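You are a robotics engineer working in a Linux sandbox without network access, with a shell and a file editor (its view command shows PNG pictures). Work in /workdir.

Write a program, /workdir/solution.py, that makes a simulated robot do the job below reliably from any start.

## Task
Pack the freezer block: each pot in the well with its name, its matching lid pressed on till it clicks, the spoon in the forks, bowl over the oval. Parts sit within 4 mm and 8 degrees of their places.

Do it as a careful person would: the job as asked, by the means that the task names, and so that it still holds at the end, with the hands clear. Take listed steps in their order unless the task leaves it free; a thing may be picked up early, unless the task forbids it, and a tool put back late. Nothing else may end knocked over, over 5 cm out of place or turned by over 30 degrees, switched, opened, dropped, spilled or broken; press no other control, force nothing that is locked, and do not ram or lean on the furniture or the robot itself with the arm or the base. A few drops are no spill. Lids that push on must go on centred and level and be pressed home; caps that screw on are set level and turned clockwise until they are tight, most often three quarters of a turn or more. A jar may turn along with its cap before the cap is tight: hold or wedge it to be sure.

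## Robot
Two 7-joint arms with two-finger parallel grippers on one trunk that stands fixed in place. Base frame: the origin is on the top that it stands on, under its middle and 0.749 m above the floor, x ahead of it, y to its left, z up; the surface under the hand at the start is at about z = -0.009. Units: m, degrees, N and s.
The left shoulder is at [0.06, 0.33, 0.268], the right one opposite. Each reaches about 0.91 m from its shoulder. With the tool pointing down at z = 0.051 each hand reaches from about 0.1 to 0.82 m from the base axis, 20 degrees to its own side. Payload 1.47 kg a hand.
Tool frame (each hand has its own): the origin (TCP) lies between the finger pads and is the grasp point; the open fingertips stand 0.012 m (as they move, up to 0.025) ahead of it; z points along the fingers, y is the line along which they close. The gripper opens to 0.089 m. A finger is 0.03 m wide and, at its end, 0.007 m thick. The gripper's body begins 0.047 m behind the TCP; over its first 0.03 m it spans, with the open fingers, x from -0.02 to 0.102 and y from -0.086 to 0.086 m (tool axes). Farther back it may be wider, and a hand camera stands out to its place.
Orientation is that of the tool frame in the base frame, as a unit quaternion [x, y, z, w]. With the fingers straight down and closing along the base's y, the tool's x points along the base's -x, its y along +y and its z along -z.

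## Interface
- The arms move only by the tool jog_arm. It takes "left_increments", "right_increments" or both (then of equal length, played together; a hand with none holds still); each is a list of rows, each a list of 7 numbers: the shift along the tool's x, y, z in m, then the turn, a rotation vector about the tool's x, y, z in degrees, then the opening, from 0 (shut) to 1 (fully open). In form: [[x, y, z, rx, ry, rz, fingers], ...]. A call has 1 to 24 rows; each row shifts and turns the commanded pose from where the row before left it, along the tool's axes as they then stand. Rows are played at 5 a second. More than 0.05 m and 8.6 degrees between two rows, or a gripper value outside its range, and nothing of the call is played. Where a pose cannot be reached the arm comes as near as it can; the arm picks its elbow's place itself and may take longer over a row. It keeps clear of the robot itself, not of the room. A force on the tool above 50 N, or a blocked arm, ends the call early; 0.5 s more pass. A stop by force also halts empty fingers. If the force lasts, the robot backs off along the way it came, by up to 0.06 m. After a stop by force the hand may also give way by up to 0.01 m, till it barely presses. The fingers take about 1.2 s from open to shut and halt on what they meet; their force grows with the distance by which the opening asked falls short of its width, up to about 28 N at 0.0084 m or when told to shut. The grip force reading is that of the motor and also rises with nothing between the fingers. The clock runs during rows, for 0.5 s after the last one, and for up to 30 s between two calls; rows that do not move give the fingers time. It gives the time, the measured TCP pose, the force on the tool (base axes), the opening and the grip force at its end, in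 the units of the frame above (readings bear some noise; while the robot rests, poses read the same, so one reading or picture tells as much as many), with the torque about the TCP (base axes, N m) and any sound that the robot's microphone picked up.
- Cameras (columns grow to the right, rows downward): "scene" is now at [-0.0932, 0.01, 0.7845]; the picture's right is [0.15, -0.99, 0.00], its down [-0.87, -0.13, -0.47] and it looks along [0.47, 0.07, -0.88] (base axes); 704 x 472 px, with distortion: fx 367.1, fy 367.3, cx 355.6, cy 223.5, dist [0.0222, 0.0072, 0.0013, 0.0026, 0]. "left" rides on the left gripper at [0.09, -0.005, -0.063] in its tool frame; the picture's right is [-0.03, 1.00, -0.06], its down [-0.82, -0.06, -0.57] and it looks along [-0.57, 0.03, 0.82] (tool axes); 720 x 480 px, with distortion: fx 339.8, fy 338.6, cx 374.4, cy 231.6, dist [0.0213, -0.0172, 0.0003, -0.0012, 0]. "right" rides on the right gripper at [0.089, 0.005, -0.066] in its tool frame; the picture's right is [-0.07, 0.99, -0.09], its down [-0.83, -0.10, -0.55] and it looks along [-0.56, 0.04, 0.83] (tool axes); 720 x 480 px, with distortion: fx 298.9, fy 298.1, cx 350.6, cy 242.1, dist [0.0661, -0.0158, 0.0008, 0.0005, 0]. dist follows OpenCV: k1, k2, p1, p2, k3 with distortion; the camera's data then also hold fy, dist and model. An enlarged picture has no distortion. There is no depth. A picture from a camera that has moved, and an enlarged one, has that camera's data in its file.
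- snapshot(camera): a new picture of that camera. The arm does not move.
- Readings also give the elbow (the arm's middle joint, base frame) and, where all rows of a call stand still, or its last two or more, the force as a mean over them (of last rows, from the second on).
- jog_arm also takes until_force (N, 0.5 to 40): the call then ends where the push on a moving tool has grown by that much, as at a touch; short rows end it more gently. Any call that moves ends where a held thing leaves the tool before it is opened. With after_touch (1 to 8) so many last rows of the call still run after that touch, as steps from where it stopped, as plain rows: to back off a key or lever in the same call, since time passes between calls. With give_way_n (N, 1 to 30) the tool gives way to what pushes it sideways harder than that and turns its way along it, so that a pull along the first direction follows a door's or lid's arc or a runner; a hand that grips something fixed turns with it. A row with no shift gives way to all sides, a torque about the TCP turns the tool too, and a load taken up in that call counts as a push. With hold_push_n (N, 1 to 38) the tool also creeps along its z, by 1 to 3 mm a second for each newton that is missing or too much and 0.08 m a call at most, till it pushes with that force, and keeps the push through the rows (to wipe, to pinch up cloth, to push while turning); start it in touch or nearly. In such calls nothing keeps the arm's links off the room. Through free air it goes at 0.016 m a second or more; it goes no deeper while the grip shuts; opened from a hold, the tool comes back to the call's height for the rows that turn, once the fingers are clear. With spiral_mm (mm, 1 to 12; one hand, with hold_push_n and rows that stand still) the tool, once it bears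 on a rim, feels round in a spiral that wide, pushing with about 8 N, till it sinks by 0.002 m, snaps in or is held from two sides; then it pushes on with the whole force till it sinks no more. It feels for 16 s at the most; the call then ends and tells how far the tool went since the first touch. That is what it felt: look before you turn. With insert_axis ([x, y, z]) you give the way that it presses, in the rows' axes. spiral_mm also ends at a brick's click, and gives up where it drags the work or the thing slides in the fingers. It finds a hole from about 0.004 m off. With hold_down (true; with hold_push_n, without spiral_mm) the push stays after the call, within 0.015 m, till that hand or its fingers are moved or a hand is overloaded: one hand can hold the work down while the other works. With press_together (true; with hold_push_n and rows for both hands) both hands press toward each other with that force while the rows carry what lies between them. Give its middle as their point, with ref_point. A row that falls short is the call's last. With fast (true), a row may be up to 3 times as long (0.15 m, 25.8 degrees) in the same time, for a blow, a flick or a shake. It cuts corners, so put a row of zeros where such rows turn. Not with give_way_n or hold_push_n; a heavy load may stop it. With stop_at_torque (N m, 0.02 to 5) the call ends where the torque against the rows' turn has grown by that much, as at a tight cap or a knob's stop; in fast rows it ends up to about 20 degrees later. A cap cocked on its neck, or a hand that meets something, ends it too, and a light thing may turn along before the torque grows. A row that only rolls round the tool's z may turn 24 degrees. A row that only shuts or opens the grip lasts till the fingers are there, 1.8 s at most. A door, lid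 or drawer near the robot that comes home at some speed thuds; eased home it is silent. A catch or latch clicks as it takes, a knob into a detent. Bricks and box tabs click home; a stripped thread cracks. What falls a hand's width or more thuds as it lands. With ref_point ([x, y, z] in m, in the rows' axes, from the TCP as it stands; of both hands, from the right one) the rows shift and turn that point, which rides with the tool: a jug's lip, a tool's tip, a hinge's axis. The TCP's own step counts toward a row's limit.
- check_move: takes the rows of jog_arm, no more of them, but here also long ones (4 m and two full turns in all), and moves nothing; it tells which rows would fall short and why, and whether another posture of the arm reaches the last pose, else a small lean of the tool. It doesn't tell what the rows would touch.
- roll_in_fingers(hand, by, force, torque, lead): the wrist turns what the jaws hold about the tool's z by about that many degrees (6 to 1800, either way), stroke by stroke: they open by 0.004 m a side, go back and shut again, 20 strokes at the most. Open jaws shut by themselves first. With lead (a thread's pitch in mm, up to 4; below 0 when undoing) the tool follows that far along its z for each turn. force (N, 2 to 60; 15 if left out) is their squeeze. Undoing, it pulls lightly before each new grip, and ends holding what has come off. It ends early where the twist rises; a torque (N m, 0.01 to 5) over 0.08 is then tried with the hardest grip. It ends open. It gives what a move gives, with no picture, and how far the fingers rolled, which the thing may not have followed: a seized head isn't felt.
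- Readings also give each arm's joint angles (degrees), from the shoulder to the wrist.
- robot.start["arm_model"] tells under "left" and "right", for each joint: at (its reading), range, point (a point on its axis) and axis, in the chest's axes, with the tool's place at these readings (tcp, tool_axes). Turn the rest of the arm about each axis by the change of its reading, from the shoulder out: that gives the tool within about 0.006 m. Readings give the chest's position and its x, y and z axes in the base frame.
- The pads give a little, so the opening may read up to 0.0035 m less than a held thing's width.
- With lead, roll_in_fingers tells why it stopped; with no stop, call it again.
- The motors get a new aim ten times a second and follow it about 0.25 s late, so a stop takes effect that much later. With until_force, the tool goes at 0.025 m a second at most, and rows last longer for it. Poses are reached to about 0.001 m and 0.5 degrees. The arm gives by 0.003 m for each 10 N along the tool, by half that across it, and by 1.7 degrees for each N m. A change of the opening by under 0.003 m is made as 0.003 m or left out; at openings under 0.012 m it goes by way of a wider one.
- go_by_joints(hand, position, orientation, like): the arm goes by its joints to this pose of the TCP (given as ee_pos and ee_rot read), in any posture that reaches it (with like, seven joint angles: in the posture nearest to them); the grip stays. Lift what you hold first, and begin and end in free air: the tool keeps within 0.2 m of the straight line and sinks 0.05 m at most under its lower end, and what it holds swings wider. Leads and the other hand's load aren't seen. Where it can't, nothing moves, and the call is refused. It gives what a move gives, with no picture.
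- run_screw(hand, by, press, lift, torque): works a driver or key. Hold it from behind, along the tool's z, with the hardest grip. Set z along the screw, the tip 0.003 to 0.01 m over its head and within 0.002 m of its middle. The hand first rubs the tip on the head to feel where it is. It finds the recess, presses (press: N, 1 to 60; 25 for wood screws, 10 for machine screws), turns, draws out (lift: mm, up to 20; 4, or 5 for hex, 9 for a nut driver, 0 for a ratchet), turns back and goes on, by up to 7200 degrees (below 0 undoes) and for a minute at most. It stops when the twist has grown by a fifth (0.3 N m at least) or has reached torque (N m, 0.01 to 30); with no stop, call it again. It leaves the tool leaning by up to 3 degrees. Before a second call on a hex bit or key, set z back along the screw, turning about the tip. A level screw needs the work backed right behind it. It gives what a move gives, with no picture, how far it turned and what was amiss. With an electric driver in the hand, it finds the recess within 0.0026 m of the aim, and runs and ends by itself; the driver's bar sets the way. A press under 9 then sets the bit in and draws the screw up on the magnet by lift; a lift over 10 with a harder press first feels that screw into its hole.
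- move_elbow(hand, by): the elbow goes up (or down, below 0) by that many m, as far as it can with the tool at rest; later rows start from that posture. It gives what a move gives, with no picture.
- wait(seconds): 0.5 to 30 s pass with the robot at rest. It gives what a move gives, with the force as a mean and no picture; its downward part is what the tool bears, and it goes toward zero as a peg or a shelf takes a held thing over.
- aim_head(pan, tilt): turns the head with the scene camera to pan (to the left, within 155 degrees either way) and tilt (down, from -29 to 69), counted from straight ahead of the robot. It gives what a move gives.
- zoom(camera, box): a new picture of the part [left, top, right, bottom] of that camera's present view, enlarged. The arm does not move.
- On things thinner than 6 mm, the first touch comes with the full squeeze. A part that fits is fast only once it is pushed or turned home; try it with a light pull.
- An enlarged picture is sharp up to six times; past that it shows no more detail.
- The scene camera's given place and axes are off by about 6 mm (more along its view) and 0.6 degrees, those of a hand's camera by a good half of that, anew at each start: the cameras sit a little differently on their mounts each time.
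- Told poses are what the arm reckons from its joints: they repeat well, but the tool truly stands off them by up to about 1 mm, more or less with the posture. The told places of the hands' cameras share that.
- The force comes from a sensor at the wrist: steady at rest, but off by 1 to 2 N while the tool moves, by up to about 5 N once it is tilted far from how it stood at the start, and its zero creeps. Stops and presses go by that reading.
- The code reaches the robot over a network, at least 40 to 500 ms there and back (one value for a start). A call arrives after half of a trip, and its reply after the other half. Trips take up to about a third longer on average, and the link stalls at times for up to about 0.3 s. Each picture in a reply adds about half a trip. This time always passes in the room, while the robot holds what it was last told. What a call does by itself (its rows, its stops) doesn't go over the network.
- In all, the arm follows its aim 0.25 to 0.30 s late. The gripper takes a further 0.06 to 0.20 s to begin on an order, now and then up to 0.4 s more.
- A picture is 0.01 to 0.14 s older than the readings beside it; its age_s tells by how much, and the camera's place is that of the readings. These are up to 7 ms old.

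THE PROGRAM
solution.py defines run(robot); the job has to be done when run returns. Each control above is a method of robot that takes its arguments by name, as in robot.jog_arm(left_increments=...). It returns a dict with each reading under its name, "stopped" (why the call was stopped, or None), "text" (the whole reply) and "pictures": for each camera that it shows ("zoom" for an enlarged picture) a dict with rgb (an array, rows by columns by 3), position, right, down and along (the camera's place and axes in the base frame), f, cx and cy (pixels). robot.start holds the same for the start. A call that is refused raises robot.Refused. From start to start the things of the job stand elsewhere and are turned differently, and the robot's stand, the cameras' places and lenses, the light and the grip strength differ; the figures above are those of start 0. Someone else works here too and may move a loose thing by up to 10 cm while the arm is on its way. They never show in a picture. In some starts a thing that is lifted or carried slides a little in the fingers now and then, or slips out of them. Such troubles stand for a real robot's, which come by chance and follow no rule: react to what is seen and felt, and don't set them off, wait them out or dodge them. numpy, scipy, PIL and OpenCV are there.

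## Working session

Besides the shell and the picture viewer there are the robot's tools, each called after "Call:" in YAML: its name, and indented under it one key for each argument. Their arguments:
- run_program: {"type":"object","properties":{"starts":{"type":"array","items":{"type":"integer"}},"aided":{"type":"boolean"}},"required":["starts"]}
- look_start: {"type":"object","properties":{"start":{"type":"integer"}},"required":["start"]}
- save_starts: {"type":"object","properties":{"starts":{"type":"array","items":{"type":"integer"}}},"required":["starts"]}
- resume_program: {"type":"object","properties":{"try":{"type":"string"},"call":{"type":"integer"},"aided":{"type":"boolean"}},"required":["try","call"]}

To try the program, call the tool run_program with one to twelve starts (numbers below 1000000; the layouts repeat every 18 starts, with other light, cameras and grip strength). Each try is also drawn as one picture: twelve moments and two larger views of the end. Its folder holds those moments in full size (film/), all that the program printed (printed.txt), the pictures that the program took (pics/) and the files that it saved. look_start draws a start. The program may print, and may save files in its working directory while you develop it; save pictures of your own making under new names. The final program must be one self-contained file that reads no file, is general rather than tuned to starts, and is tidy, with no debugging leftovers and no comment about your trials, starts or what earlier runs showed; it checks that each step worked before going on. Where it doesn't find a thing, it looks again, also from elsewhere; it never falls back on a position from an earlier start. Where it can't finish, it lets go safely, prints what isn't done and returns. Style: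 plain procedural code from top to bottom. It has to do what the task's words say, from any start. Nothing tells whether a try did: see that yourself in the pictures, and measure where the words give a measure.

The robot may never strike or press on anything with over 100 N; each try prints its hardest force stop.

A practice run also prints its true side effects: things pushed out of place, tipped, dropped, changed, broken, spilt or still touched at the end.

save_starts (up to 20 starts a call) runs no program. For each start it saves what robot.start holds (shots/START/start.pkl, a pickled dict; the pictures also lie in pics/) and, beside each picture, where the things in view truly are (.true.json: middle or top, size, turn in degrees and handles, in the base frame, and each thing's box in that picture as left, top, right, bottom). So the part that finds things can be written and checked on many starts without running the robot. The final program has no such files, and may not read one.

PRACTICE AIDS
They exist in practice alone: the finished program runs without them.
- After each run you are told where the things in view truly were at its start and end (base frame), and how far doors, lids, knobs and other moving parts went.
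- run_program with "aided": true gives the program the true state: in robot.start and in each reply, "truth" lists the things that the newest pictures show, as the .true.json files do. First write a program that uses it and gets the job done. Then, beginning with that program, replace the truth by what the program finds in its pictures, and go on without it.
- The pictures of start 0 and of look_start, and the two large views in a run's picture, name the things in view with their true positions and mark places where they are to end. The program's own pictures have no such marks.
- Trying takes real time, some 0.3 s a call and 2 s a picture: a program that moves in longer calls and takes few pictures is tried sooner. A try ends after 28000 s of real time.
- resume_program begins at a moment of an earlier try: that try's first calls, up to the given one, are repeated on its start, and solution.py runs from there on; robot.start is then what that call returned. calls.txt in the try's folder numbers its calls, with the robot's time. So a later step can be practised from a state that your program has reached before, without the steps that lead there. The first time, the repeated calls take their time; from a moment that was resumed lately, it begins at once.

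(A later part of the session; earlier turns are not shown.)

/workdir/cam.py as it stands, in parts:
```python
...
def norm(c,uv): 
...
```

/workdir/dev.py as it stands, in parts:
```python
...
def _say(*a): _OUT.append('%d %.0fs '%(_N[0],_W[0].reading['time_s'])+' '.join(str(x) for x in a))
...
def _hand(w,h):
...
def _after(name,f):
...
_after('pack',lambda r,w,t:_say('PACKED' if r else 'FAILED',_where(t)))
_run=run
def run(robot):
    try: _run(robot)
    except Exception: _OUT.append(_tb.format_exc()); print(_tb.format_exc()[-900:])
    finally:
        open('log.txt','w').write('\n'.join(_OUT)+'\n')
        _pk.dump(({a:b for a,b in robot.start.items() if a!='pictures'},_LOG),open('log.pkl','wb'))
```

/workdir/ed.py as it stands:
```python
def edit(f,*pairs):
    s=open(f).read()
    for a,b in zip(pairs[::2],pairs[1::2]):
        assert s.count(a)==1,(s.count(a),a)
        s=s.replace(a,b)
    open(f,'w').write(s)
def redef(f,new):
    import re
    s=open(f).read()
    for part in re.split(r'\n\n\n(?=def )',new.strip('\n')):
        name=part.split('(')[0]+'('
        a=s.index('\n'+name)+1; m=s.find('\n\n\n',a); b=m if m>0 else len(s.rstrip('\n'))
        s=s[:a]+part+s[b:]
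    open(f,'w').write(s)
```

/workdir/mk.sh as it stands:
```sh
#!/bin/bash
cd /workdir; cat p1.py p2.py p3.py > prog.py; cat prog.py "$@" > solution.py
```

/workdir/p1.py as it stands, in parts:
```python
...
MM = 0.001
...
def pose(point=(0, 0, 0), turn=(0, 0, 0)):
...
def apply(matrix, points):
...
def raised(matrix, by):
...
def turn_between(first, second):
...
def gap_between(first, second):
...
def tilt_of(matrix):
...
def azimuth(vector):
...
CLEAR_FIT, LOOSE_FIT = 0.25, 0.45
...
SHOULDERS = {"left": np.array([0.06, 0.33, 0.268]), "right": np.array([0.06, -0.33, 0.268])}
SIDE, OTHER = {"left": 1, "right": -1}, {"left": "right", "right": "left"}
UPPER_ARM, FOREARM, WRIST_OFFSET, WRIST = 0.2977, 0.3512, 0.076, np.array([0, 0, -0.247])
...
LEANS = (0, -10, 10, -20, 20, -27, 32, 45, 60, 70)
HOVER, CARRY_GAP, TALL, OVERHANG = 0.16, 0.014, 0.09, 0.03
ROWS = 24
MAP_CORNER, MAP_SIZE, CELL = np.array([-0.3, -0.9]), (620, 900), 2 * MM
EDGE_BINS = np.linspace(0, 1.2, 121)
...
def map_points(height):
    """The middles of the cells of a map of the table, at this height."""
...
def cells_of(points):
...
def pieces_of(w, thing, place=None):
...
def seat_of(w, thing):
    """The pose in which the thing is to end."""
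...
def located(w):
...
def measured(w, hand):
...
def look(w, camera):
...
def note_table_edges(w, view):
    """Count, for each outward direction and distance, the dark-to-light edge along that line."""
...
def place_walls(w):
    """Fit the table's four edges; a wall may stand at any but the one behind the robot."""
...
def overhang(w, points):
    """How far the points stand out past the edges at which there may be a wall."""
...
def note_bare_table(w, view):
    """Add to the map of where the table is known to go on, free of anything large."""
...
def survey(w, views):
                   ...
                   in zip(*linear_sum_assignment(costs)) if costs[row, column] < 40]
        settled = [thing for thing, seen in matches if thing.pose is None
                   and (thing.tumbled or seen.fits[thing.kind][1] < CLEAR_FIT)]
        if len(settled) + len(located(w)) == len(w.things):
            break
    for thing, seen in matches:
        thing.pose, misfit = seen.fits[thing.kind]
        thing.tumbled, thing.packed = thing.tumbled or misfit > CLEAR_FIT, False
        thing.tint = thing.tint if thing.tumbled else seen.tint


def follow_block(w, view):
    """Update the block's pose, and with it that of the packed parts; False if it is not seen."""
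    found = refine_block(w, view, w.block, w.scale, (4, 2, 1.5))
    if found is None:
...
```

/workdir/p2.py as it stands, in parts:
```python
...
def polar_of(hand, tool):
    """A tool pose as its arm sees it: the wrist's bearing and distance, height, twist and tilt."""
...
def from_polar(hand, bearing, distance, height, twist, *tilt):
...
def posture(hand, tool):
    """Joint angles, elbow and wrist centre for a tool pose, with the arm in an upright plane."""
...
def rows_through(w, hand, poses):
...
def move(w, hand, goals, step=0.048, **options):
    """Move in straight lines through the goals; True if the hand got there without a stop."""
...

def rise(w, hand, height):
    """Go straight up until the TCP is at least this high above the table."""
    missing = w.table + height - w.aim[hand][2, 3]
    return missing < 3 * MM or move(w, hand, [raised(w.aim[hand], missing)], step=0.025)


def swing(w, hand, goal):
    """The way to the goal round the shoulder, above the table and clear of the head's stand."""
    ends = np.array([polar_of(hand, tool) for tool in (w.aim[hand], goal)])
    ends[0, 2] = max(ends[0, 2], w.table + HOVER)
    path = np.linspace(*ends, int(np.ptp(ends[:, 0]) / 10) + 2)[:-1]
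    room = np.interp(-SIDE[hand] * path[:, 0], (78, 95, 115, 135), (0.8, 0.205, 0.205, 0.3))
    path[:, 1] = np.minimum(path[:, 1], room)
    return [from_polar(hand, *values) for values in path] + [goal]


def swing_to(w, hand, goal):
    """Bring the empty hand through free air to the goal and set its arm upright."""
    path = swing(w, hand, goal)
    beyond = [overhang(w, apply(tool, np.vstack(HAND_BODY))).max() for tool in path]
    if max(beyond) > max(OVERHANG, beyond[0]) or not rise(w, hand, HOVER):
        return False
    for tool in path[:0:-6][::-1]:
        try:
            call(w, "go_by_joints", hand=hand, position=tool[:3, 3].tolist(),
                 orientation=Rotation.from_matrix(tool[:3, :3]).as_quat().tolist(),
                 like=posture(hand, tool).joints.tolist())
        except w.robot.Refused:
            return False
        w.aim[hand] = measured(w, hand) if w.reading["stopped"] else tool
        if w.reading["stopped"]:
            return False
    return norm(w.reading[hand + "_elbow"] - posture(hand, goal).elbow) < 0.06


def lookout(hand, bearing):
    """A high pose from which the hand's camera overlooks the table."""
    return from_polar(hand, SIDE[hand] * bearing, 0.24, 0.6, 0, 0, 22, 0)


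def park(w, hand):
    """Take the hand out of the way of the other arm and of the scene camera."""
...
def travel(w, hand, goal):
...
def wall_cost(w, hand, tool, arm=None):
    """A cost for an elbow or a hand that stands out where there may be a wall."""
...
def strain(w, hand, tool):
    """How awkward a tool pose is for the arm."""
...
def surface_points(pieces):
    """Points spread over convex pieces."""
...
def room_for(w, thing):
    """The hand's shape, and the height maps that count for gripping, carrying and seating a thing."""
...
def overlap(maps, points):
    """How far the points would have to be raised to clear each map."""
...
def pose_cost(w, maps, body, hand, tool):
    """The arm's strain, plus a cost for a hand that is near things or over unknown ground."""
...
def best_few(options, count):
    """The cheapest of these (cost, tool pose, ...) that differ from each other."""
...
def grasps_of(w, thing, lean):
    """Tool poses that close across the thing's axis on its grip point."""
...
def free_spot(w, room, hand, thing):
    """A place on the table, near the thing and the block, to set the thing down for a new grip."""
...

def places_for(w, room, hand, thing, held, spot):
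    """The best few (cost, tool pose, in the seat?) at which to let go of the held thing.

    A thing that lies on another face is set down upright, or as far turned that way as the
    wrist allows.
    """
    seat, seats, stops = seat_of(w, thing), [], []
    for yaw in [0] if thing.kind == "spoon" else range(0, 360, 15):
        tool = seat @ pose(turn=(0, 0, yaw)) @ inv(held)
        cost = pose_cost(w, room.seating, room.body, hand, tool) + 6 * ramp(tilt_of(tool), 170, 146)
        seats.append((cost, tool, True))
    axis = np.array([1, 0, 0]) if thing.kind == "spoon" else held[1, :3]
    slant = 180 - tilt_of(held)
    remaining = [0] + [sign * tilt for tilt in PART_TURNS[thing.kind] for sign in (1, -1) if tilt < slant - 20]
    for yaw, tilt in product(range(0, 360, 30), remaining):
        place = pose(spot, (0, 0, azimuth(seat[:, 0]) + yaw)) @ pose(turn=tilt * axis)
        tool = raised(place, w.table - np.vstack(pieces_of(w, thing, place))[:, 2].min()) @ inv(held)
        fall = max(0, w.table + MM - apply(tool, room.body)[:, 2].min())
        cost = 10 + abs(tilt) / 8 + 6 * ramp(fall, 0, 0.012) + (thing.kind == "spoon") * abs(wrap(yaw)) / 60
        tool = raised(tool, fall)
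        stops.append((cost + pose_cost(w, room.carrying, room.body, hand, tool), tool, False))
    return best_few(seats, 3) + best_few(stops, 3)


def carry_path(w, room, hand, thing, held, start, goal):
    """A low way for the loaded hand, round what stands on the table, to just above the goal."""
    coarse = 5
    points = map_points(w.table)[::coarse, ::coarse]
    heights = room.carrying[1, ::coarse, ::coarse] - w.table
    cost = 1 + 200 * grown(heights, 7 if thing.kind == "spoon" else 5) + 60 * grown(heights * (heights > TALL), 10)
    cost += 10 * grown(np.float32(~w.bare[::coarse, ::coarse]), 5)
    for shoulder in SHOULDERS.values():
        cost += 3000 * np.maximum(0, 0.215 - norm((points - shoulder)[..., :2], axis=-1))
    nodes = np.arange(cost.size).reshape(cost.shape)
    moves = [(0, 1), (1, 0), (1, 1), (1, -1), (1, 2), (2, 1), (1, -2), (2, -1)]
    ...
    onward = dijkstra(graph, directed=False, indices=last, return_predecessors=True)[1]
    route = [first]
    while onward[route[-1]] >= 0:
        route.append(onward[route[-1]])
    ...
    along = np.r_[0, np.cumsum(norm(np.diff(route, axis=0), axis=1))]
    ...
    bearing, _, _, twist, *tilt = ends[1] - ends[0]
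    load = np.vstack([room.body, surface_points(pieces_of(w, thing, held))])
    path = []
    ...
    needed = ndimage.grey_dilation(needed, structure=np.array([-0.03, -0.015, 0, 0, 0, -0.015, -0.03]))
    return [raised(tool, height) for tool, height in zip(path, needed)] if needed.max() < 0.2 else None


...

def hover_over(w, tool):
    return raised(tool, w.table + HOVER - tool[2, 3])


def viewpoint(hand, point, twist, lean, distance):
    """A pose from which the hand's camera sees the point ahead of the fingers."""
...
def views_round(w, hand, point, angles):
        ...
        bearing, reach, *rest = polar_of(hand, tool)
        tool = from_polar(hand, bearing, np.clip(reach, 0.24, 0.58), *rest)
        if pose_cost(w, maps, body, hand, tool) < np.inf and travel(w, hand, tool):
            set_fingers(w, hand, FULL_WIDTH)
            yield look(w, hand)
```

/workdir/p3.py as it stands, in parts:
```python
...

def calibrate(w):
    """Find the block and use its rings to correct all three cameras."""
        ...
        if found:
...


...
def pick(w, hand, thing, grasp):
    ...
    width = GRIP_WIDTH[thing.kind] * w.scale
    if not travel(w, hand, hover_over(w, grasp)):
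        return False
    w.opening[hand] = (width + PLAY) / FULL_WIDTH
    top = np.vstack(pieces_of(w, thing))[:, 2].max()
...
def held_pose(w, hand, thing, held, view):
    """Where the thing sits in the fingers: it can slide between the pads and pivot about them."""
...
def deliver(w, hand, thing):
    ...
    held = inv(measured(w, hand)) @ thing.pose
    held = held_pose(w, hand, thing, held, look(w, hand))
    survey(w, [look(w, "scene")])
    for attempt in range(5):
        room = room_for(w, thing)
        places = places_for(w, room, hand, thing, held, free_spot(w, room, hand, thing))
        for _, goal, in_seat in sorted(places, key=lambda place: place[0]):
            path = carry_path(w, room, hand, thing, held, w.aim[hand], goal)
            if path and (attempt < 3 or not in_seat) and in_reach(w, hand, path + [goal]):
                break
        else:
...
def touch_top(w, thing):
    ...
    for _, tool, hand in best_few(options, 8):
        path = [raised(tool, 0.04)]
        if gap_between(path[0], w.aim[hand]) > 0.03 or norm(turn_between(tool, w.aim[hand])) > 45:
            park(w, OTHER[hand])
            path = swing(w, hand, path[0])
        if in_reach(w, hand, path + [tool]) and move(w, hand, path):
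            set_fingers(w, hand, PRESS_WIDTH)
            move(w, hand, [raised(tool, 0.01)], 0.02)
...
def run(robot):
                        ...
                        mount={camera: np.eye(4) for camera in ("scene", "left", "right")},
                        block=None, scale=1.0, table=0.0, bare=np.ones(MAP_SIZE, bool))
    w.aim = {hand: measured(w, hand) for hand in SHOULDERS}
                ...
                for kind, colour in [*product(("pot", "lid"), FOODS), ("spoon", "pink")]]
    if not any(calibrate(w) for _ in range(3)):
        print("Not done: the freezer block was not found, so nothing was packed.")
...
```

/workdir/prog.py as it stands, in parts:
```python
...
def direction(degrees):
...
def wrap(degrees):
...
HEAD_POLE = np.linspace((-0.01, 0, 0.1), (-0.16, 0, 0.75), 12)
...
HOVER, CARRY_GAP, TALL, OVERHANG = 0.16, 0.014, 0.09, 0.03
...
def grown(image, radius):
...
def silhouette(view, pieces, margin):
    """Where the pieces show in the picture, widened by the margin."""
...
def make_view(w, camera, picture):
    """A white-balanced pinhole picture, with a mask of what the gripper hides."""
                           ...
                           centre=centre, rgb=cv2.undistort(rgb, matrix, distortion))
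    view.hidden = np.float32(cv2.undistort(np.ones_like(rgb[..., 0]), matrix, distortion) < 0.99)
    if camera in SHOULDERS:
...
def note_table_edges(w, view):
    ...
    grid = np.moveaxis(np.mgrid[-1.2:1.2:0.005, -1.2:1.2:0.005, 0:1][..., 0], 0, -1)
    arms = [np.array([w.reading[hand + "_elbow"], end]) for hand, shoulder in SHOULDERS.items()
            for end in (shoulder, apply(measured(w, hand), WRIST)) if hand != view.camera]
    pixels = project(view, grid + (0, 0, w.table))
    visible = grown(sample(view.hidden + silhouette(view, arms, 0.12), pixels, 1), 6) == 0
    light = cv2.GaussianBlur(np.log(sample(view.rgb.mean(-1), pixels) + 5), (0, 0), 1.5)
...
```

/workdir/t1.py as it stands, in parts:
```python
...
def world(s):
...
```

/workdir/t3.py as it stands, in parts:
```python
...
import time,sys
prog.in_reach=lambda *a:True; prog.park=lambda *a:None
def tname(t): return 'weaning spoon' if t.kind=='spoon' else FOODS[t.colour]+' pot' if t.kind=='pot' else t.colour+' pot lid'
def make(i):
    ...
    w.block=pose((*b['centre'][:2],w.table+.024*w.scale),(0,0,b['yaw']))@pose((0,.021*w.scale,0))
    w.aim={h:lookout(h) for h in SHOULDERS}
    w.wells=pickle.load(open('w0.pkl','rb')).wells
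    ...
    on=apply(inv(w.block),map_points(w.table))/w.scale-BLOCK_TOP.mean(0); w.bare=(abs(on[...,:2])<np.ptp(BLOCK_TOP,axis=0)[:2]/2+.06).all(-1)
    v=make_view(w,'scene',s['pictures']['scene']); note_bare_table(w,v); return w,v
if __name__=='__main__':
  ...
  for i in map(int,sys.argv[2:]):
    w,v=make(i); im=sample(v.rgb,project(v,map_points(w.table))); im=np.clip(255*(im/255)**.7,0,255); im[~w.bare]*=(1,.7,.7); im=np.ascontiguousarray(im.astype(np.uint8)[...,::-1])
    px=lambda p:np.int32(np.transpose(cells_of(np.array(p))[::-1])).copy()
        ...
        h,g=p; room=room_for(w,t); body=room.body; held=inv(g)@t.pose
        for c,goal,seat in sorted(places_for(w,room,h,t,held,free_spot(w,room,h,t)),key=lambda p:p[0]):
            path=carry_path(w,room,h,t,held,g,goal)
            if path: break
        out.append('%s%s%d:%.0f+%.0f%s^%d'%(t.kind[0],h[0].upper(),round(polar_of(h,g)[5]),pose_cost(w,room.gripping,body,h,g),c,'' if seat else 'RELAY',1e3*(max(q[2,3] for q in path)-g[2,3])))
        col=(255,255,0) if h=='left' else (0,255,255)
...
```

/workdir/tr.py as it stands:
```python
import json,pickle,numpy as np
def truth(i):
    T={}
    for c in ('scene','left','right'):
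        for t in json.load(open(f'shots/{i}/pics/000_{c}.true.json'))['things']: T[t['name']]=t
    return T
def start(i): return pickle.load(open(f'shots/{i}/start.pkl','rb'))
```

```bash
cd /workdir && python - <<'EOF'
from ed import *
redef('p2.py','''def rise(w, hand, height):
    """Go straight up until the hand hovers at least this high above the table."""
    goal = hover_over(w, w.aim[hand], height)
    return goal[2, 3] < w.aim[hand][2, 3] + 3 * MM or move(w, hand, [goal], step=0.025)


def in_reach(w, hand, path):
    picks = np.linspace(0, len(path) - 1, min(len(path), ROWS))
    poses = [w.aim[hand]] + [path[round(index)] for index in picks]
    try:
        return "fall short" not in call(w, "check_move", **rows_through(w, hand, poses))["text"]
    except w.robot.Refused:
        return False


def plan_pick(w, thing):
    """Bring the hand that can best take the thing on its way above it; gives hand and grasp."""
    room, plans = room_for(w, thing), []
    for hand in SHOULDERS:
        spot = free_spot(w, room, hand, thing)
        for lean in LEANS:
            grasps = [(pose_cost(w, room.gripping, room.body, hand, tool)
                       + sum(norm(turn_between(tool, tried)) < 25 for tried in thing.tried), tool)
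                      for tool in grasps_of(w, thing, lean)]
            for cost, grasp in best_few(grasps, 2):
                cost += max(wall_cost(w, hand, tool) for tool in swing(w, hand, hover_over(w, grasp))[1:])
                plans += [SimpleNamespace(cost=cost + more, hand=hand, grasp=grasp, goal=goal, path=None)
                          for more, goal, _ in places_for(w, room, hand, thing, grasp, spot)]
    while plans:
        plan = min(plans, key=lambda plan: plan.cost)
        if plan.cost == np.inf:
            break
        if plan.path is None:
            plan.path, more = carry_path(w, room, plan.hand, thing, plan.grasp, plan.goal)
            plan.cost += more
        elif (travel(w, plan.hand, hover_over(w, plan.grasp))
              and in_reach(w, plan.hand, [plan.grasp, *plan.path, plan.goal])):
            return plan.hand, plan.grasp
        else:
            plan.cost = np.inf
    return None
''')
edit('p2.py','''def hover_over(w, tool):
    return raised(tool, w.table + HOVER - tool[2, 3])


''','',
'def rise(w, hand, height):','''def hover_over(w, tool, height=HOVER):
    """The pose straight above, at which the TCP stays this high however the wrist turns."""
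    return raised(tool, w.table + height - apply(tool, WRIST)[2] - WRIST[2])


def rise(w, hand, height):''',
'''def places_for(w, room, hand, thing, held, spot):
    """The best few (cost, tool pose, in the seat?) at which to let go of the held thing.
''','''def places_for(w, room, hand, thing, grasp, spot):
    """The best few (cost, tool pose, in the seat?) at which to let go of the grasped thing.
''',
'''    seat, seats, stops = seat_of(w, thing), [], []
''','''    held, seat, seats, stops = inv(grasp) @ thing.pose, seat_of(w, thing), [], []
''',
'''        seats.append((cost, tool, True))''','''        twisting = abs(polar_of(hand, tool)[3] - polar_of(hand, grasp)[3])
        seats.append((cost + twisting / 100, tool, True))''',
'''def carry_path(w, room, hand, thing, held, start, goal):
    """A low way for the loaded hand, round what stands on the table, to just above the goal."""
''','''def carry_path(w, room, hand, thing, start, goal):
    """A low way for the loaded hand, round what stands on the table, to just above the goal.

    Gives the way and how much more it strains the arm than its ends do.
    """
''',
'''surface_points(pieces_of(w, thing, held))])''','''surface_points(pieces_of(w, thing, inv(start) @ thing.pose))])''',
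'''    return [raised(tool, height) for tool, height in zip(path, needed)] if needed.max() < 0.2 else None
''','''    path = [raised(tool, height) for tool, height in zip(path, needed)]
    worst = max(strain(w, hand, tool) for tool in path) if needed.max() < 0.2 else np.inf
    return path, max(0, worst - min(50, max(strain(w, hand, start), strain(w, hand, goal))))
''',
'''        tool = from_polar(hand, bearing, np.clip(reach, 0.24, 0.58), *rest)
        if pose_cost(w, maps, body, hand, tool) < np.inf and travel(w, hand, tool):
''','''        tool = from_polar(hand, bearing, np.clip(reach, 0.28, 0.58), *rest)
        fits = pose_cost(w, maps, body, hand, tool) < np.inf and wall_cost(w, hand, tool) < 10
        if fits and travel(w, hand, tool):
''')
edit('p3.py',
'''    held = held_pose(w, hand, thing, held, look(w, hand))
    survey''','''    if tilt_of(thing.pose) > 8:
        held = held_pose(w, hand, thing, held, look(w, hand))
    survey''',
'''        room = room_for(w, thing)
        places = places_for(w, room, hand, thing, held, free_spot(w, room, hand, thing))
        for _, goal, in_seat in sorted(places, key=lambda place: place[0]):
            path = carry_path(w, room, hand, thing, held, w.aim[hand], goal)
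            if path and (attempt < 3 or not in_seat) and in_reach(w, hand, path + [goal]):
''','''        thing.pose = w.aim[hand] @ held
        room = room_for(w, thing)
        places = places_for(w, room, hand, thing, w.aim[hand], free_spot(w, room, hand, thing))
        for _, goal, in_seat in sorted(places, key=lambda place: place[0]):
            path, cost = carry_path(w, room, hand, thing, w.aim[hand], goal)
            if cost < np.inf and (attempt < 3 or not in_seat) and in_reach(w, hand, path + [goal]):
''',
'''    if not travel(w, hand, hover_over(w, grasp)):
        return False
''','',
'''        path = [raised(tool, 0.04)]
        if gap_between(path[0], w.aim[hand]) > 0.03 or norm(turn_between(tool, w.aim[hand])) > 45:
            park(w, OTHER[hand])
            path = swing(w, hand, path[0])
        if in_reach(w, hand, path + [tool]) and move(w, hand, path):
''','''        above = raised(tool, 0.04)
        near = gap_between(above, w.aim[hand]) < 0.03 and norm(turn_between(tool, w.aim[hand])) < 45
        if (near or travel(w, hand, hover_over(w, tool))) and in_reach(w, hand, [above, tool]):
            move(w, hand, [above], 0.02)
''',
'''def calibrate(w):''','''def look_round(w):
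    """Find the table's edges with the head before the arms move."""
    pan, tilt = w.reading["head pan, tilt"]
    for aim in (-35, 35, pan):
        call(w, "aim_head", pan=aim, tilt=tilt)
        note_table_edges(w, look(w, "scene"))
    place_walls(w)


def calibrate(w):''',
'''block=None, scale=1.0, table=0.0, bare=np.ones(MAP_SIZE, bool))''','''block=None, scale=1.0, table=0.0, bare=np.ones(MAP_SIZE, bool),
                        edge_counts=np.zeros((360, len(EDGE_BINS) - 1)))''',
'''    if not any(calibrate(w)''','''    look_round(w)
    if not any(calibrate(w)''')
edit('p1.py','''        thing.tint = thing.tint if thing.tumbled else seen.tint
''','''        thing.tint = thing.tint if thing.tumbled else seen.tint
    if len(located(w)) == len(w.things):
        w.clutter += [seen for seen in sightings if seen.misfit > LOOSE_FIT
                      and overhang(w, seen.pose[:3, 3]) > -0.2 and not w.bare[cells_of(seen.pose[None, :3, 3])]]
    place_walls(w)
''')
EOF
cat > dev_add.py <<'EOF'
EOF
python - <<'EOF'
from ed import *
edit('/workdir/dev.py','''_run=run
''','''_after('place_walls',lambda r,w:len(w.clutter)!=_CL[0] and (_CL.__setitem__(0,len(w.clutter)),_say('walls',np.round(azimuth(w.walls[0].T)),w.walls[1],'clutter',len(w.clutter))))
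_CL=[-1]
_after('swing_to',lambda r,w,h,g:r or _say('  SWING FAILED',np.round(polar_of(h,g),2).tolist(),_hand(w,h)))
def _drift(r,w,name,**k):
    if name=='jog_arm':
        h='left' if 'left_increments' in k else 'right'; e=np.array(r[h+'_elbow']); d=norm(e-posture(h,measured(w,h)).elbow); o=overhang(w,e)
        if (d>.12 or (o>-.05 and h=='right')) and len(k[h+'_increments'])>3: _say('   DRIFT %s %.2f overhang %.2f'%(h,d,o),np.round(r[h+'_joint angles']).astype(int).tolist())
_after('call',_drift)
_SNAP=[]
def _snap(name):
    import zlib
    g=globals()[name]
    def wrapped(w,*a):
        d={k:v for k,v in vars(w).items() if k not in('robot','reading')}; d['reading']={k:v for k,v in w.reading.items() if k!='pictures'}
        b=[SimpleNamespace(view=x.camera) if hasattr(x,'rgb') else x for x in a]
        _SNAP.append((name,_N[0],zlib.compress(_pk.dumps((d,b,dict(_T))),1)))
        return g(w,*a)
    globals()[name]=wrapped
for _n in ('track','held_pose','looks_seated','inspect','plan_pick','find_again','deliver','insert','follow_block'): _snap(_n)
_call0=call
def call(w,name,**k):
    try: return _call0(w,name,**k)
    except w.robot.Refused as e: _say('   REFUSED',name,str(e)[:200]); raise
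_run=run
''',"""open('log.pkl','wb'))""","""open('log.pkl','wb')); _pk.dump(_SNAP,open('snap.pkl','wb'))
        print('calls',_N[0],'cpu',round(_time.process_time()))""")
edit('/workdir/t3.py','prog.park=lambda *a:None','prog.travel=lambda *a:True','lookout(h)','lookout(h,0)',
'note_bare_table(w,v); return','note_bare_table(w,v); w.edge_counts=np.zeros((360,120)); note_table_edges(w,v); place_walls(w); return',
'places_for(w,room,h,t,held,','places_for(w,room,h,t,g,','path=carry_path(w,room,h,t,held,g,goal)\n            if path: break','path,pc=carry_path(w,room,h,t,g,goal)\n            if pc<np.inf: break',
"%.0f+%.0f%s","%.0f+%.0f+%.0f%s",",h,g),c,",",h,g),c,pc,",
"im[~w.bare]*=(1,.7,.7);","im[~w.bare]*=(1,.7,.7); im[abs(overhang(w,map_points(0)))<.003]=(0,0,255);")
EOF
./mk.sh; nproc; (python t3.py v/a.png 0 4 5 8 9 11 > v/o1 2>&1 &  python t3.py v/b.png 13 15 17 1 2 3 >v/o2 2>&1 & python t3.py v/c.png 6 7 10 12 14 16 >v/o3 2>&1; wait); cat v/o1 v/o2 v/o3
```

```text
2
0 pL0:0+0+0^38 pR0:0+0+0^38 pL0:0+0+0^38 pL-20:3+2+0^51 pL0:2+0+0^38 pL0:0+0+0^38 lL-10:4+1+0^68 lL0:0+0+0^68 lR0:0+0+0^68 lL-10:3+2+0^68 lR-10:1+1+0^68 lL-10:3+1+0^68 sL0:0+5+0^51 44 1841
4 pL0:0+0+0^39 pL0:0+0+0^39 pL0:0+0+0^39 pL-10:3+1+0^63 pR-20:3+3+0^72 pR0:0+0+1^39 lR0:0+0+0^72 lL0:0+0+0^72 lL0:0+0+0^72 lL-10:2+1+0^72 lL0:0+0+0^72 lL0:0+0+0^72 sR-10:1+11+0RELAY^13 52 1830
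5 pR10:1+1+0^36 pR0:2+0+0^36 pR-10:1+1+0^36 pR0:0+0+0^36 pR0:0+1+0^65 pR-10:1+2+0^65 lR0:0+0+0^65 lR-10:4+1+0^65 lR0:0+1+0^65 lR-10:1+1+0^71 lR-20:4+3+0^71 sR0:6+11+0RELAY^13 44 1843
8 pR-20:3+4+0^53 pL0:0+0+0^39 pL0:6+1+0^39 pL0:0+1+0^39 pL0:0+0+0^39 lL0:0+0+0^39 lL0:0+0+0^71 lL0:0+0+0^71 lL-20:3+3+1^137 lL-10:1+1+1^71 lL0:0+0+0^71 sR0:1+4+0^52 38 1841
9 pR0:0+0+0^39 pR0:1+0+0^39 pR0:0+0+0^39 pR0:1+0+0^39 pR-10:1+1+0^53 pR-10:1+1+0^72 lR0:6+0+0^72 lR0:4+1+0^72 lR-20:3+2+0^72 lR0:0+1+0^78 sR0:6+7+0^53 38 1830
11 pL0:0+0+0^36 pL0:0+0+0^36 pL-10:1+1+0^36 pL0:0+0+0^36 pL0:0+0+0^49 pL0:0+1+0^36 lR0:0+1+0^65 lL0:0+0+0^65 lR0:1+1+0^65 lL0:1+1+1^65 lL0:0+1+0^65 lR-10:2+1+0^65 sR10:5+14+1RELAY^28 48 1843
13 pR0:0+0+0^37 pR0:0+1+0^50 pR-20:4+3+0^37 pR0:0+0+0^37 pR0:1+1+0^50 pR0:0+1+0^37 lL60:16+17+0RELAY^87 lR-10:6+1+0^67 lR-10:4+2+0^67 lR-20:4+3+0^67 lR0:0+1+0^71 sR-27:4+6+0^50 43 1843
15 pL0:0+0+0^36 pR0:1+0+0^36 pL0:0+0+1^36 pL0:0+0+0^36 pL-10:1+1+0^48 lL0:0+1+0^65 lL-10:1+1+0^65 lR-20:3+2+0^65 lR0:0+0+0^65 lL-20:4+3+0^55 lL-20:2+3+0^70 sL-27:4+7+0^48 44 1843
17 pL0:0+0+0^39 pL-27:8+5+0^39 pL0:0+0+0^39 pL0:1+0+0^39 pL0:0+0+0^53 pR0:2+0+0^39 lR0:2+0+2^72 lR0:0+0+0^72 lR0:0+0+0^72 lR0:0+0+2^72 lR0:5+0+0^72 lL-27:4+5+0^72 sL0:2+4+0^53 50 1830
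1 pL0:0+0+0^36 pR0:1+0+0^48 pL0:0+0+0^36 pL-10:1+1+0^36 pL-10:1+1+0^48 pL0:0+1+0^36 lR0:1+1+0^64 lR0:0+1+0^64 lR0:0+1+0^64 lR-10:1+1+0^64 lL0:1+1+0^64 lL0:0+1+0^64 sR-27:3+7+0^48 45 1843
2 pR10:1+1+3^38 pR0:1+0+0^38 pR0:0+0+0^38 pR-20:5+3+1^38 pR0:2+0+0^52 pR0:2+0+0^38 lR0:0+1+2^69 lR0:0+0+0^69 lR0:0+0+0^69 lR-10:2+1+2^69 lR-10:2+1+0^69 lR0:0+0+0^69 sR0:4+7+0^51 56 1841
3 pR10:2+1+0^52 pL-10:2+1+0^38 pL0:1+0+0^38 pL0:0+0+1^38 pR10:3+1+0^69 pL0:0+0+3^38 lL0:0+1+1^69 lR0:0+0+0^69 lL0:0+1+0^76 lL0:3+1+0^69 lR0:0+0+0^69 lL0:0+0+0^69 sR-27:3+6+0^51 41 1841
6 pL0:1+0+0^39 pL0:0+0+0^53 pL0:0+0+0^39 pL0:0+0+0^39 pL-20:3+2+0^53 pL0:0+0+0^39 lR32:8+14+4RELAY^26 lL0:0+0+0^71 lL20:3+3+0^71 lL20:2+4+1^71 lL0:1+0+0^71 lL0:1+0+0^71 sL0:3+5+0^53 69 1835
7 pR10:1+3+1^37 pL0:0+2+0^37 pR-20:1+4+0^37 pR0:0+0+0^37 pR0:1+1+0^50 pL0:0+1+0^37 lR-10:7+1+0^67 lR-10:1+2+0^73 lR-20:1+4+0^67 lR-10:1+1+0^67 lR0:0+2+0^67 sR0:1+4+0^50 45 1841
10 pL-20:12+23+0RELAY^13 pR0:0+0+0^53 pR0:0+0+0^53 pR0:2+0+0^39 pR0:0+0+0^39 pR0:2+0+0^39 lR-10:1+1+1^71 lR-20:4+2+0^77 lR-10:1+1+0^71 lR0:0+0+1^71 lR0:0+0+0^71 lR0:0+0+0^71 sR0:0+5+0^53 73 1835
12 pR-10:3+1+0^38 pR-20:4+3+0^43 pR0:0+0+0^38 pL-20:1+2+0^38 pL0:0+0+0^69 pR0:0+0+1^38 lR0:0+0+0^69 lR-10:1+1+0^69 lR-20:5+2+0^69 lR0:0+0+0^69 lL-10:1+2+0^69 lL0:0+1+0^69 sR0:1+3+3^75 47 1841
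14 pR10:1+1+0^38 pL0:0+0+0^38 pR10:3+2+0^38 pR0:0+0+0^38 pL0:0+0+0^51 pR0:1+0+0^38 lL0:0+0+0^69 lR0:0+0+0^69 lR0:0+1+0^69 lL0:0+1+0^69 lR-10:1+1+1^69 lR0:0+0+0^69 sR-27:2+6+1^51 43 1841
16 pR0:1+0+0^38 pR0:0+0+0^38 pR0:0+0+0^38 pR0:0+0+0^38 pR0:0+1+0^51 pR10:2+2+1^51 lR-27:2+5+2^68 lR-20:3+3+0^68 lR0:0+0+0^68 lR0:0+1+0^68 lR0:0+0+0^68 sR0:1+4+1^74 29 1841
```

```bash
cd /workdir && cat > q.py <<'EOF'
from t3 import *
for i,k in ((10,0),(6,6),(13,6)):
    w,v=make(i); L=located(w)
    for t in L[:k]: t.pose=seat_of(w,t)
    t=L[k]; print(i,tname(t),t.pose[:3,3].round(3),seat_of(w,t)[:3,3].round(3),w.walls[1],azimuth(w.walls[0].T)); room=room_for(w,t)
    for h in SHOULDERS:
        for lean in LEANS:
            gs=list(grasps_of(w,t,lean)); st=[strain(w,h,g) for g in gs]; pc=[pose_cost(w,room.gripping,room.body,h,g) for g in gs]
            j=np.argmin(pc)
            if min(st)<np.inf:
                s=''
                if pc[j]<np.inf:
                    s=[(round(c,1),b,round(carry_path(w,room,h,t,gs[j],g)[1],1)) for c,g,b in places_for(w,room,h,t,gs[j],free_spot(w,room,h,t))][::2]
                print(' ',h,lean,'strain %.1f cost %.1f'%(min(st),pc[j]),np.round(polar_of(h,gs[j])[:4],2),str(s).replace('np.float64',''))
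EOF
python q.py
```

```text
10 carrot pot [0.271 0.295 0.022] [ 0.173 -0.087  0.031] [0.76 0.37 0.6 ] [  0.  90. -90.]
  left -10 strain 16.0 cost 16.0 [-9.000e-02  2.400e-01  5.000e-02  5.009e+01] [((0.8), True, (inf)), ((1.5), True, (inf)), ((47.7), False, 0)]
  left 10 strain 17.2 cost 17.2 [ 1.0200e+00  2.3000e-01  5.0000e-02 -1.2102e+02] [((1.7), True, (inf)), ((2.3), True, (inf)), ((64.4), False, (inf))]
  left -20 strain 12.5 cost 12.5 [ 4.56  0.28  0.05 35.44] [((2.5), True, (inf)), ((4.0), True, (inf)), ((45.8), False, (0.0))]
  left 20 strain 14.3 cost 14.3 [ 4.5600e+00  2.8000e-01  5.0000e-02 -1.4456e+02] [((3.9), True, (inf)), ((5.5), True, (69.3)), ((79.7), False, (inf))]
  left -27 strain 10.0 cost 12.9 [-20.21   0.32   0.05 -19.79] [((5.3), True, (inf)), ((6.6), True, (inf)), ((45.9), False, (0.0))]
  left 32 strain 11.7 cost 11.7 [-3.2530e+01  3.1000e-01  5.0000e-02  1.4253e+02] [((10.7), True, (18.4)), ((11.3), True, (inf)), ((58.6), False, 0)]
  left 45 strain 5.7 cost 5.7 [-4.6080e+01  3.0000e-01  5.0000e-02  1.3608e+02] [((35.0), False, 0), ((262.1), False, (inf))]
  right 0 strain 1.8 cost 1.8 [ 7.135e+01  6.600e-01  5.000e-02 -4.135e+01] [((0.8), True, (inf)), ((1.5), True, (inf)), ((10.2), False, (inf))]
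  right -10 strain 2.0 cost 2.0 [ 6.760e+01  6.400e-01  5.000e-02 -1.076e+02] [((1.5), True, (inf)), ((1.8), True, (inf)), ((10.8), False, (inf))]
  right 10 strain 1.9 cost 1.9 [6.76e+01 6.40e-01 5.00e-02 7.24e+01] [((2.3), True, (inf)), ((3.7), True, (inf)), ((11.4), False, (inf))]
  right -20 strain 2.2 cost 2.2 [ 6.4280e+01  6.2000e-01  5.0000e-02 -1.1428e+02] [((3.1), True, (inf)), ((3.7), True, (inf)), ((11.4), False, (inf))]
  right 20 strain 1.9 cost 1.9 [6.851e+01 5.800e-01 5.000e-02 2.149e+01] [((4.7), True, (inf)), ((5.3), True, (inf)), ((12.5), False, (44.9))]
  right -27 strain 2.5 cost 5.3 [ 6.1220e+01  6.3000e-01  5.0000e-02 -1.0122e+02] [((5.3), True, (inf)), ((5.8), True, (inf)), ((11.9), False, (inf))]
  right 32 strain 2.9 cost 2.9 [6.102e+01 5.800e-01 5.000e-02 5.898e+01] [((9.3), True, (inf)), ((11.9), True, (inf)), ((13.7), False, (inf))]
  right 45 strain 4.3 cost 4.3 [5.576e+01 5.900e-01 5.000e-02 7.424e+01] [((14.8), False, (inf)), ((15.5), False, (inf))]
  right 60 strain 5.8 cost 5.8 [5.18e+01 5.80e-01 4.00e-02 7.82e+01] [((16.0), False, (inf)), ((17.0), False, (inf))]
  right 70 strain 6.7 cost inf [ 9.308e+01  6.300e-01  4.000e-02 -9.308e+01] 
6 orange pot lid [ 0.313 -0.22   0.003] [0.432 0.129 0.055] [0.79 0.72 0.36] [ -4.  86. -94.]
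  left 0 strain 0.0 cost 0.0 [-6.53e+01  6.10e-01  2.00e-02 -4.70e+00] [((0.3), True, (inf)), ((1.1), True, (inf)), ((10.2), False, (inf))]
  left -10 strain 1.1 cost 1.1 [-6.221e+01  6.300e-01  2.000e-02  5.221e+01] [((0.9), True, (inf)), ((1.4), True, (inf)), ((10.8), False, (inf))]
  left 10 strain 0.7 cost 0.7 [-6.495e+01  5.600e-01  2.000e-02 -5.050e+00] [((1.1), True, (inf)), ((1.9), True, (inf)), ((10.9), False, (inf))]
  left -20 strain 1.7 cost 1.7 [-5.758e+01  6.000e-01  3.000e-02  8.758e+01] [((2.7), True, (inf)), ((3.3), True, (inf)), ((11.5), False, (inf))]
  left 20 strain 1.8 cost 1.8 [-5.933e+01  5.500e-01  3.000e-02 -5.067e+01] [((3.2), True, (inf)), ((4.2), True, (inf)), ((12.2), False, (inf))]
  left -27 strain 2.2 cost 2.2 [-5.495e+01  6.100e-01  3.000e-02  8.495e+01] [((5.1), True, (inf)), ((5.6), True, (inf)), ((12.0), False, (inf))]
  left 32 strain 3.1 cost 3.1 [-5.405e+01  5.400e-01  3.000e-02 -6.595e+01] [((8.5), True, (inf)), ((9.8), True, (inf)), ((13.3), False, (inf))]
  left 45 strain 4.4 cost 4.4 [-4.833e+01  5.800e-01  3.000e-02 -9.167e+01] [((14.5), False, (inf)), ((15.0), False, (inf))]
  left 60 strain 5.8 cost 5.8 [-4.409e+01  5.900e-01  2.000e-02 -9.591e+01] [((15.8), False, (inf)), ((16.7), False, (inf))]
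  left 70 strain 6.7 cost 7.3 [-4.2940e+01  6.3000e-01  2.0000e-02 -1.0706e+02] [((16.7), False, (inf)), ((17.6), False, (inf))]
  right 0 strain 11.8 cost 11.8 [2.35e+01 2.80e-01 2.00e-02 6.50e+00] [((0.1), True, (33.4)), ((0.8), True, (32.8)), ((10.4), False, (35.0))]
  right -10 strain 6.9 cost 6.9 [2.434e+01 3.200e-01 2.000e-02 5.660e+00] [((1.1), True, (inf)), ((1.4), True, (inf)), ((10.9), False, (18.9))]
  right 10 strain 9.2 cost 9.2 [ 2.8030e+01  3.1000e-01  2.0000e-02 -1.4803e+02] [((1.9), True, (76.5)), ((2.2), True, (78.3)), ((11.6), False, (inf))]
  right -20 strain 2.9 cost 2.9 [29.45  0.35  0.03 20.55] [((3.3), True, (13.4)), ((3.8), True, (inf)), ((12.2), False, (9.6))]
  right 20 strain 5.0 cost 5.0 [ 3.1570e+01  3.4000e-01  3.0000e-02 -1.5157e+02] [((3.8), True, (64.4)), ((4.3), True, (inf)), ((13.0), False, (13.0))]
  right -27 strain 1.8 cost 1.8 [3.093e+01 3.800e-01 3.000e-02 1.907e+01] [((5.7), True, (12.1)), ((6.8), True, (inf)), ((14.3), False, (3.0))]
  right 32 strain 4.0 cost 4.0 [ 4.5830e+01  3.3000e-01  3.0000e-02 -1.2583e+02] [((8.6), True, (49.1)), ((9.8), True, (inf)), ((13.9), False, (inf))]
  right 45 strain 5.0 cost 5.0 [ 5.1960e+01  3.6000e-01  3.0000e-02 -1.3196e+02] [((14.7), False, (inf)), ((15.9), False, (inf))]
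13 orange pot lid [-0.051 -0.234  0.003] [ 0.345 -0.218  0.051] [0.7  0.39 0.75] [ -6.  84. -96.]
  left 60 strain 7.2 cost 15.8 [-7.883e+01  5.000e-01  2.000e-02 -8.117e+01] [((17.0), False, (inf)), ((17.9), False, (inf))]
  left 70 strain 7.4 cost inf [-1.2201e+02  6.7000e-01  2.0000e-02  1.2201e+02] 
  right -20 strain 3.9 cost 3.9 [ 1.3588e+02  2.3000e-01  3.0000e-02 -5.8800e+00] [((2.5), True, (inf)), ((3.2), True, (inf)), ((11.4), False, (inf))]
  right 20 strain 6.9 cost 7.8 [ 1.5351e+02  2.2000e-01  3.0000e-02 -1.5351e+02] [((4.0), True, (inf)), ((5.7), True, (inf)), ((12.5), False, (inf))]
  right -27 strain 3.0 cost 3.2 [ 1.3524e+02  2.6000e-01  3.0000e-02 -5.2400e+00] [((4.8), True, (inf)), ((5.2), True, (inf)), ((11.9), False, (inf))]
  right 32 strain 7.2 cost 7.9 [1.025e+02 2.100e-01 3.000e-02 1.375e+02] [((8.9), True, (inf)), ((11.2), True, (inf)), ((13.7), False, (inf))]
```

```bash
cd /workdir && python - <<'EOF'
from ed import *
s=open('p2.py').read(); a=s.index('def carry_path('); b=s.index('def plan_pick(')
s=s[:a]+'''def low_route(w, room, hand, thing, start, goal):
    """Points on the table from start to goal, round what stands there and within the arm's reach."""
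    points = map_points(w.table)[::5, ::5, :2]
    heights = room.carrying[1, ::5, ::5] - w.table
    cost = 1 + 200 * grown(heights, 7 if thing.kind == "spoon" else 5)
    cost += 60 * grown(heights * (heights > TALL), 10) + 10 * grown(np.float32(~w.bare[::5, ::5]), 5)
    gaps = np.dstack([norm(points - tool[:2, 3], axis=-1) + MM for tool in (start, goal)])
    shoulder = SHOULDERS[hand][:2]
    leans = [polar_of(hand, tool)[1] - norm(tool[:2, 3] - shoulder) for tool in (goal, start)]
    reach = norm(points - shoulder, axis=-1) + gaps @ leans / gaps.sum(-1)
    wrists = shoulder + reach[..., None] * direction(azimuth((points - shoulder).T).T)
    cost += 3000 * np.maximum(0, abs(reach - 0.45) - 0.21)
    for centre, radius in ((SHOULDERS[OTHER[hand]], 0.23), (HEAD_POLE[4], 0.15)):
        cost += 3000 * np.maximum(0, radius - norm(wrists - centre[:2], axis=-1))
    nodes = np.arange(cost.size).reshape(cost.shape)
    moves = [(0, 1), (1, 0), (1, 1), (1, -1), (1, 2), (2, 1), (1, -2), (2, -1)]
    here = np.tile(nodes[2:-2, 2:-2].ravel(), len(moves))
    offsets = np.repeat(moves, len(here) // len(moves), axis=0)
    there = here + offsets @ (cost.shape[1], 1)
    weights = (cost.flat[here] + cost.flat[there]) * norm(offsets, axis=1)
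    first, last = gaps.reshape(-1, 2).argmin(0)
    graph = coo_matrix((weights, (here, there)), shape=(cost.size, cost.size))
    onward = dijkstra(graph, directed=False, indices=last, return_predecessors=True)[1]
    route = [first]
    while onward[route[-1]] >= 0:
        route.append(onward[route[-1]])
    return np.vstack([start[:2, 3], points.reshape(-1, 2)[route[1:-1]], goal[:2, 3]])


def carry_path(w, room, hand, thing, start, goal):
    """A low way for the loaded hand to just above the goal, and its strain beyond that at its ends."""
    route = low_route(w, room, hand, thing, start, goal)
    along = np.r_[0, np.cumsum(norm(np.diff(route, axis=0), axis=1))]
    ends = polar_of(hand, start), polar_of(hand, goal)
    bearing, _, _, twist, *tilt = ends[1] - ends[0]
    load = np.vstack([room.body, surface_points(pieces_of(w, thing, inv(start) @ thing.pose))])
    path = []
    for share in np.linspace(0, 1, int(max(along[-1] / 0.022, norm([bearing + twist, *tilt]) / 8)) + 2):
        point = np.array([np.interp(share * along[-1], along, values) for values in route.T] + [0])
        polar = ends[0] + share * (ends[1] - ends[0])
        polar[0] += wrap(azimuth(point - SHOULDERS[hand]) - azimuth(from_polar(hand, *polar)[:3, 3] - SHOULDERS[hand]))
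        path.append(from_polar(hand, *polar))
        path[-1][:3, 3] = point
    ground = np.where(room.carrying[2] > w.table + TALL, room.carrying[0], room.carrying[2])
    needed = np.array([overlap(ground, apply(tool, load)) for tool in path]) + CARRY_GAP
    needed = ndimage.grey_dilation(needed, structure=np.array([-0.03, -0.015, 0, 0, 0, -0.015, -0.03]))
    path = [raised(tool, height) for tool, height in zip(path, needed)]
    worst = max(strain(w, hand, tool) for tool in path) if needed.max() < 0.2 else np.inf
    return path, max(0, worst - min(50, max(strain(w, hand, start), strain(w, hand, goal))))


'''+s[b:]
open('p2.py','w').write(s)
edit('p1.py','''    arms = [np.array([w.reading[hand + "_elbow"], end]) for hand, shoulder in SHOULDERS.items()
            for end in (shoulder, apply(measured(w, hand), WRIST)) if hand != view.camera]
''','','view.hidden + silhouette(view, arms, 0.12)','view.hidden')
edit('t3.py','note_table_edges(w,v);',"[note_table_edges(w,make_view(w,c,s['pictures'][c])) for c in w.mount];")
EOF
./mk.sh; cat > t5.py <<'EOF'
from prog import *
from tr import *
from t1 import world
for l in range(18):
    out=[]
    for i in range(l,60,18):
        s=start(i); w=world(s); w.table=0; w.edge_counts=np.zeros((360,120))
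        for c in w.mount: note_table_edges(w,make_view(w,c,s['pictures'][c]))
        place_walls(w); a=azimuth(w.walls[0].T); o=np.argsort(a); n=[w.edge_counts[round(a[k])%360,round(w.walls[1][k]*100)] for k in range(3)]
        out.append('%3d '%a[0]+' '.join('%.2f/%d'%(w.walls[1][k],n[k]) for k in o))
    print(l,' | '.join(out))
EOF
python t5.py > v/o1 & python t3.py v/a.png 4 5 6 10 11 13; wait; cat v/o1
```

```text
4 pL0:0+0+0^39 pL0:0+0+0^39 pL0:0+0+0^39 pL-10:3+1+0^63 pR-20:3+3+0^72 pR0:0+0+1^39 lR0:0+0+0^72 lL0:0+0+0^72 lL0:0+0+0^72 lL0:2+1+0^78 lL0:0+0+0^72 lL0:0+0+0^72 sR-10:1+11+0RELAY^13 35 1830
5 pR10:1+1+0^36 pL0:0+0+1^36 pL0:0+0+0^36 pL0:0+0+0^36 pL0:0+1+0^65 pL0:0+2+0^65 lR0:0+0+0^65 lR-10:4+1+0^65 lR0:0+1+0^65 lR-10:1+1+0^71 lR-10:5+3+0^71 sR0:6+11+0RELAY^13 27 1843
6 pR0:1+0+0^39 pR0:0+0+0^53 pL0:0+0+0^39 pL0:0+0+0^39 pR-20:2+3+0^53 pL0:0+0+0^39 lL0:0+0+0^71 lL0:0+0+0^71 lR0:0+0+0^71 lL0:0+0+0^71 lL0:1+0+0^71 lR0:0+0+0^71 sR0:1+4+1^53 29 1835
10 pL-10:1+1+0^39 pR0:0+0+0^53 pR0:0+0+0^53 pR0:2+0+0^39 pR0:0+0+0^39 pL0:0+0+1^39 lL0:1+0+0^71 lL-20:2+3+0^77 lL0:0+1+1^71 lR0:0+0+1^71 lR0:0+0+0^71 lR0:0+0+0^71 sR0:0+5+0^53 31 1835
11 pL0:0+0+0^36 pL0:0+0+0^36 pL-10:1+1+0^36 pL0:0+0+0^36 pL0:0+0+0^49 pL0:0+1+0^36 lR0:0+1+0^65 lL0:0+0+0^65 lR0:1+1+0^65 lL0:1+1+1^65 lL0:0+1+0^65 lL0:3+1+0^65 weaning spoon NONE 31 1846
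13 pR0:0+0+0^37 pL0:0+0+0^50 pL-10:4+1+0^40 pL0:0+0+0^37 pR0:1+1+0^50 pL0:0+0+0^37 lL60:16+17+0RELAY^30 lR-10:6+1+0^67 lL-10:4+1+0^67 lR-20:4+3+0^67 lR0:0+1+0^71 sR-27:4+6+0^50 28 1843
0  -4 0.49/204 0.71/883 0.92/210 |  -5 0.49/176 0.70/823 0.93/157 |  -5 0.48/160 0.70/723 0.95/210 |  -5 0.48/147 0.70/731 0.79/42
1   0 0.56/303 0.77/655 0.84/292 |   0 0.56/275 0.78/638 0.86/339 |   0 0.56/230 0.78/549 0.86/350 |   0 0.57/237 0.78/675 0.88/321
2   2 0.68/199 0.79/391 0.71/188 |   3 0.73/234 0.79/579 0.71/185 |   2 0.71/210 0.79/644 0.56/116 |   2 0.73/212 0.79/603 0.71/196
3   4 0.56/281 0.75/884 0.87/165 |   3 0.56/179 0.74/627 0.86/199 |   4 0.56/236 0.74/778 0.86/193 |   4 0.56/205 0.74/632 0.83/193
4   4 0.58/231 0.78/636 0.82/163 |   3 0.57/309 0.78/535 0.70/123 |   4 0.58/269 0.79/419 0.86/152 |   3 0.57/358 0.79/583 0.86/193
5  -3 0.75/276 0.77/757 0.54/108 |  -3 0.74/152 0.78/583 0.70/190 |  -3 0.75/256 0.76/694 0.68/179 |  -3 0.75/343 0.76/928 0.54/108
6  -5 0.56/185 0.78/701 0.88/243 |  -4 0.56/194 0.79/641 0.88/206 |  -4 0.56/241 0.77/649 0.86/246
7   6 0.87/212 0.76/849 0.58/175 |   5 0.84/220 0.75/494 0.60/168 |   5 0.83/253 0.75/669 0.58/171
8   3 0.46/217 0.77/678 0.97/83 |   3 0.44/240 0.77/872 1.00/152 |   3 0.44/197 0.76/636 0.94/89
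9  -3 0.88/123 0.79/707 0.40/48 |  -4 0.50/125 0.79/370 0.41/76 |  -4 0.85/221 0.79/515 0.43/103
10   0 0.61/219 0.76/755 0.84/289 |   1 0.63/203 0.77/710 0.66/123 |   1 0.63/262 0.77/632 0.65/133
11 -40 0.41/87 0.60/813 1.02/310 | -41 0.40/113 0.60/839 1.06/294 | -40 0.39/92 0.60/722 1.03/321
12   5 0.74/301 0.75/781 0.53/120 |   5 0.74/95 0.76/724 0.69/157 |   4 0.75/167 0.75/686 0.67/159
13  -5 0.75/166 0.70/802 0.68/118 |  -5 0.74/274 0.69/864 0.68/207 |  -5 0.73/259 0.70/1108 0.68/177
14   6 0.71/318 0.78/710 0.70/227 |   6 0.71/306 0.79/694 0.73/234 |   7 0.75/217 0.79/715 0.70/208
15   0 0.58/166 0.71/802 0.86/261 |   1 0.59/228 0.71/843 0.84/220 |   1 0.59/200 0.70/778 0.81/128
16   4 0.76/219 0.78/543 0.55/79 |   4 0.74/242 0.78/543 0.70/190 |   4 0.74/309 0.78/657 0.70/169
17   0 0.61/272 0.79/450 0.80/237 |   0 0.62/215 0.78/605 0.80/181 |   0 0.61/268 0.78/704 0.80/196
```

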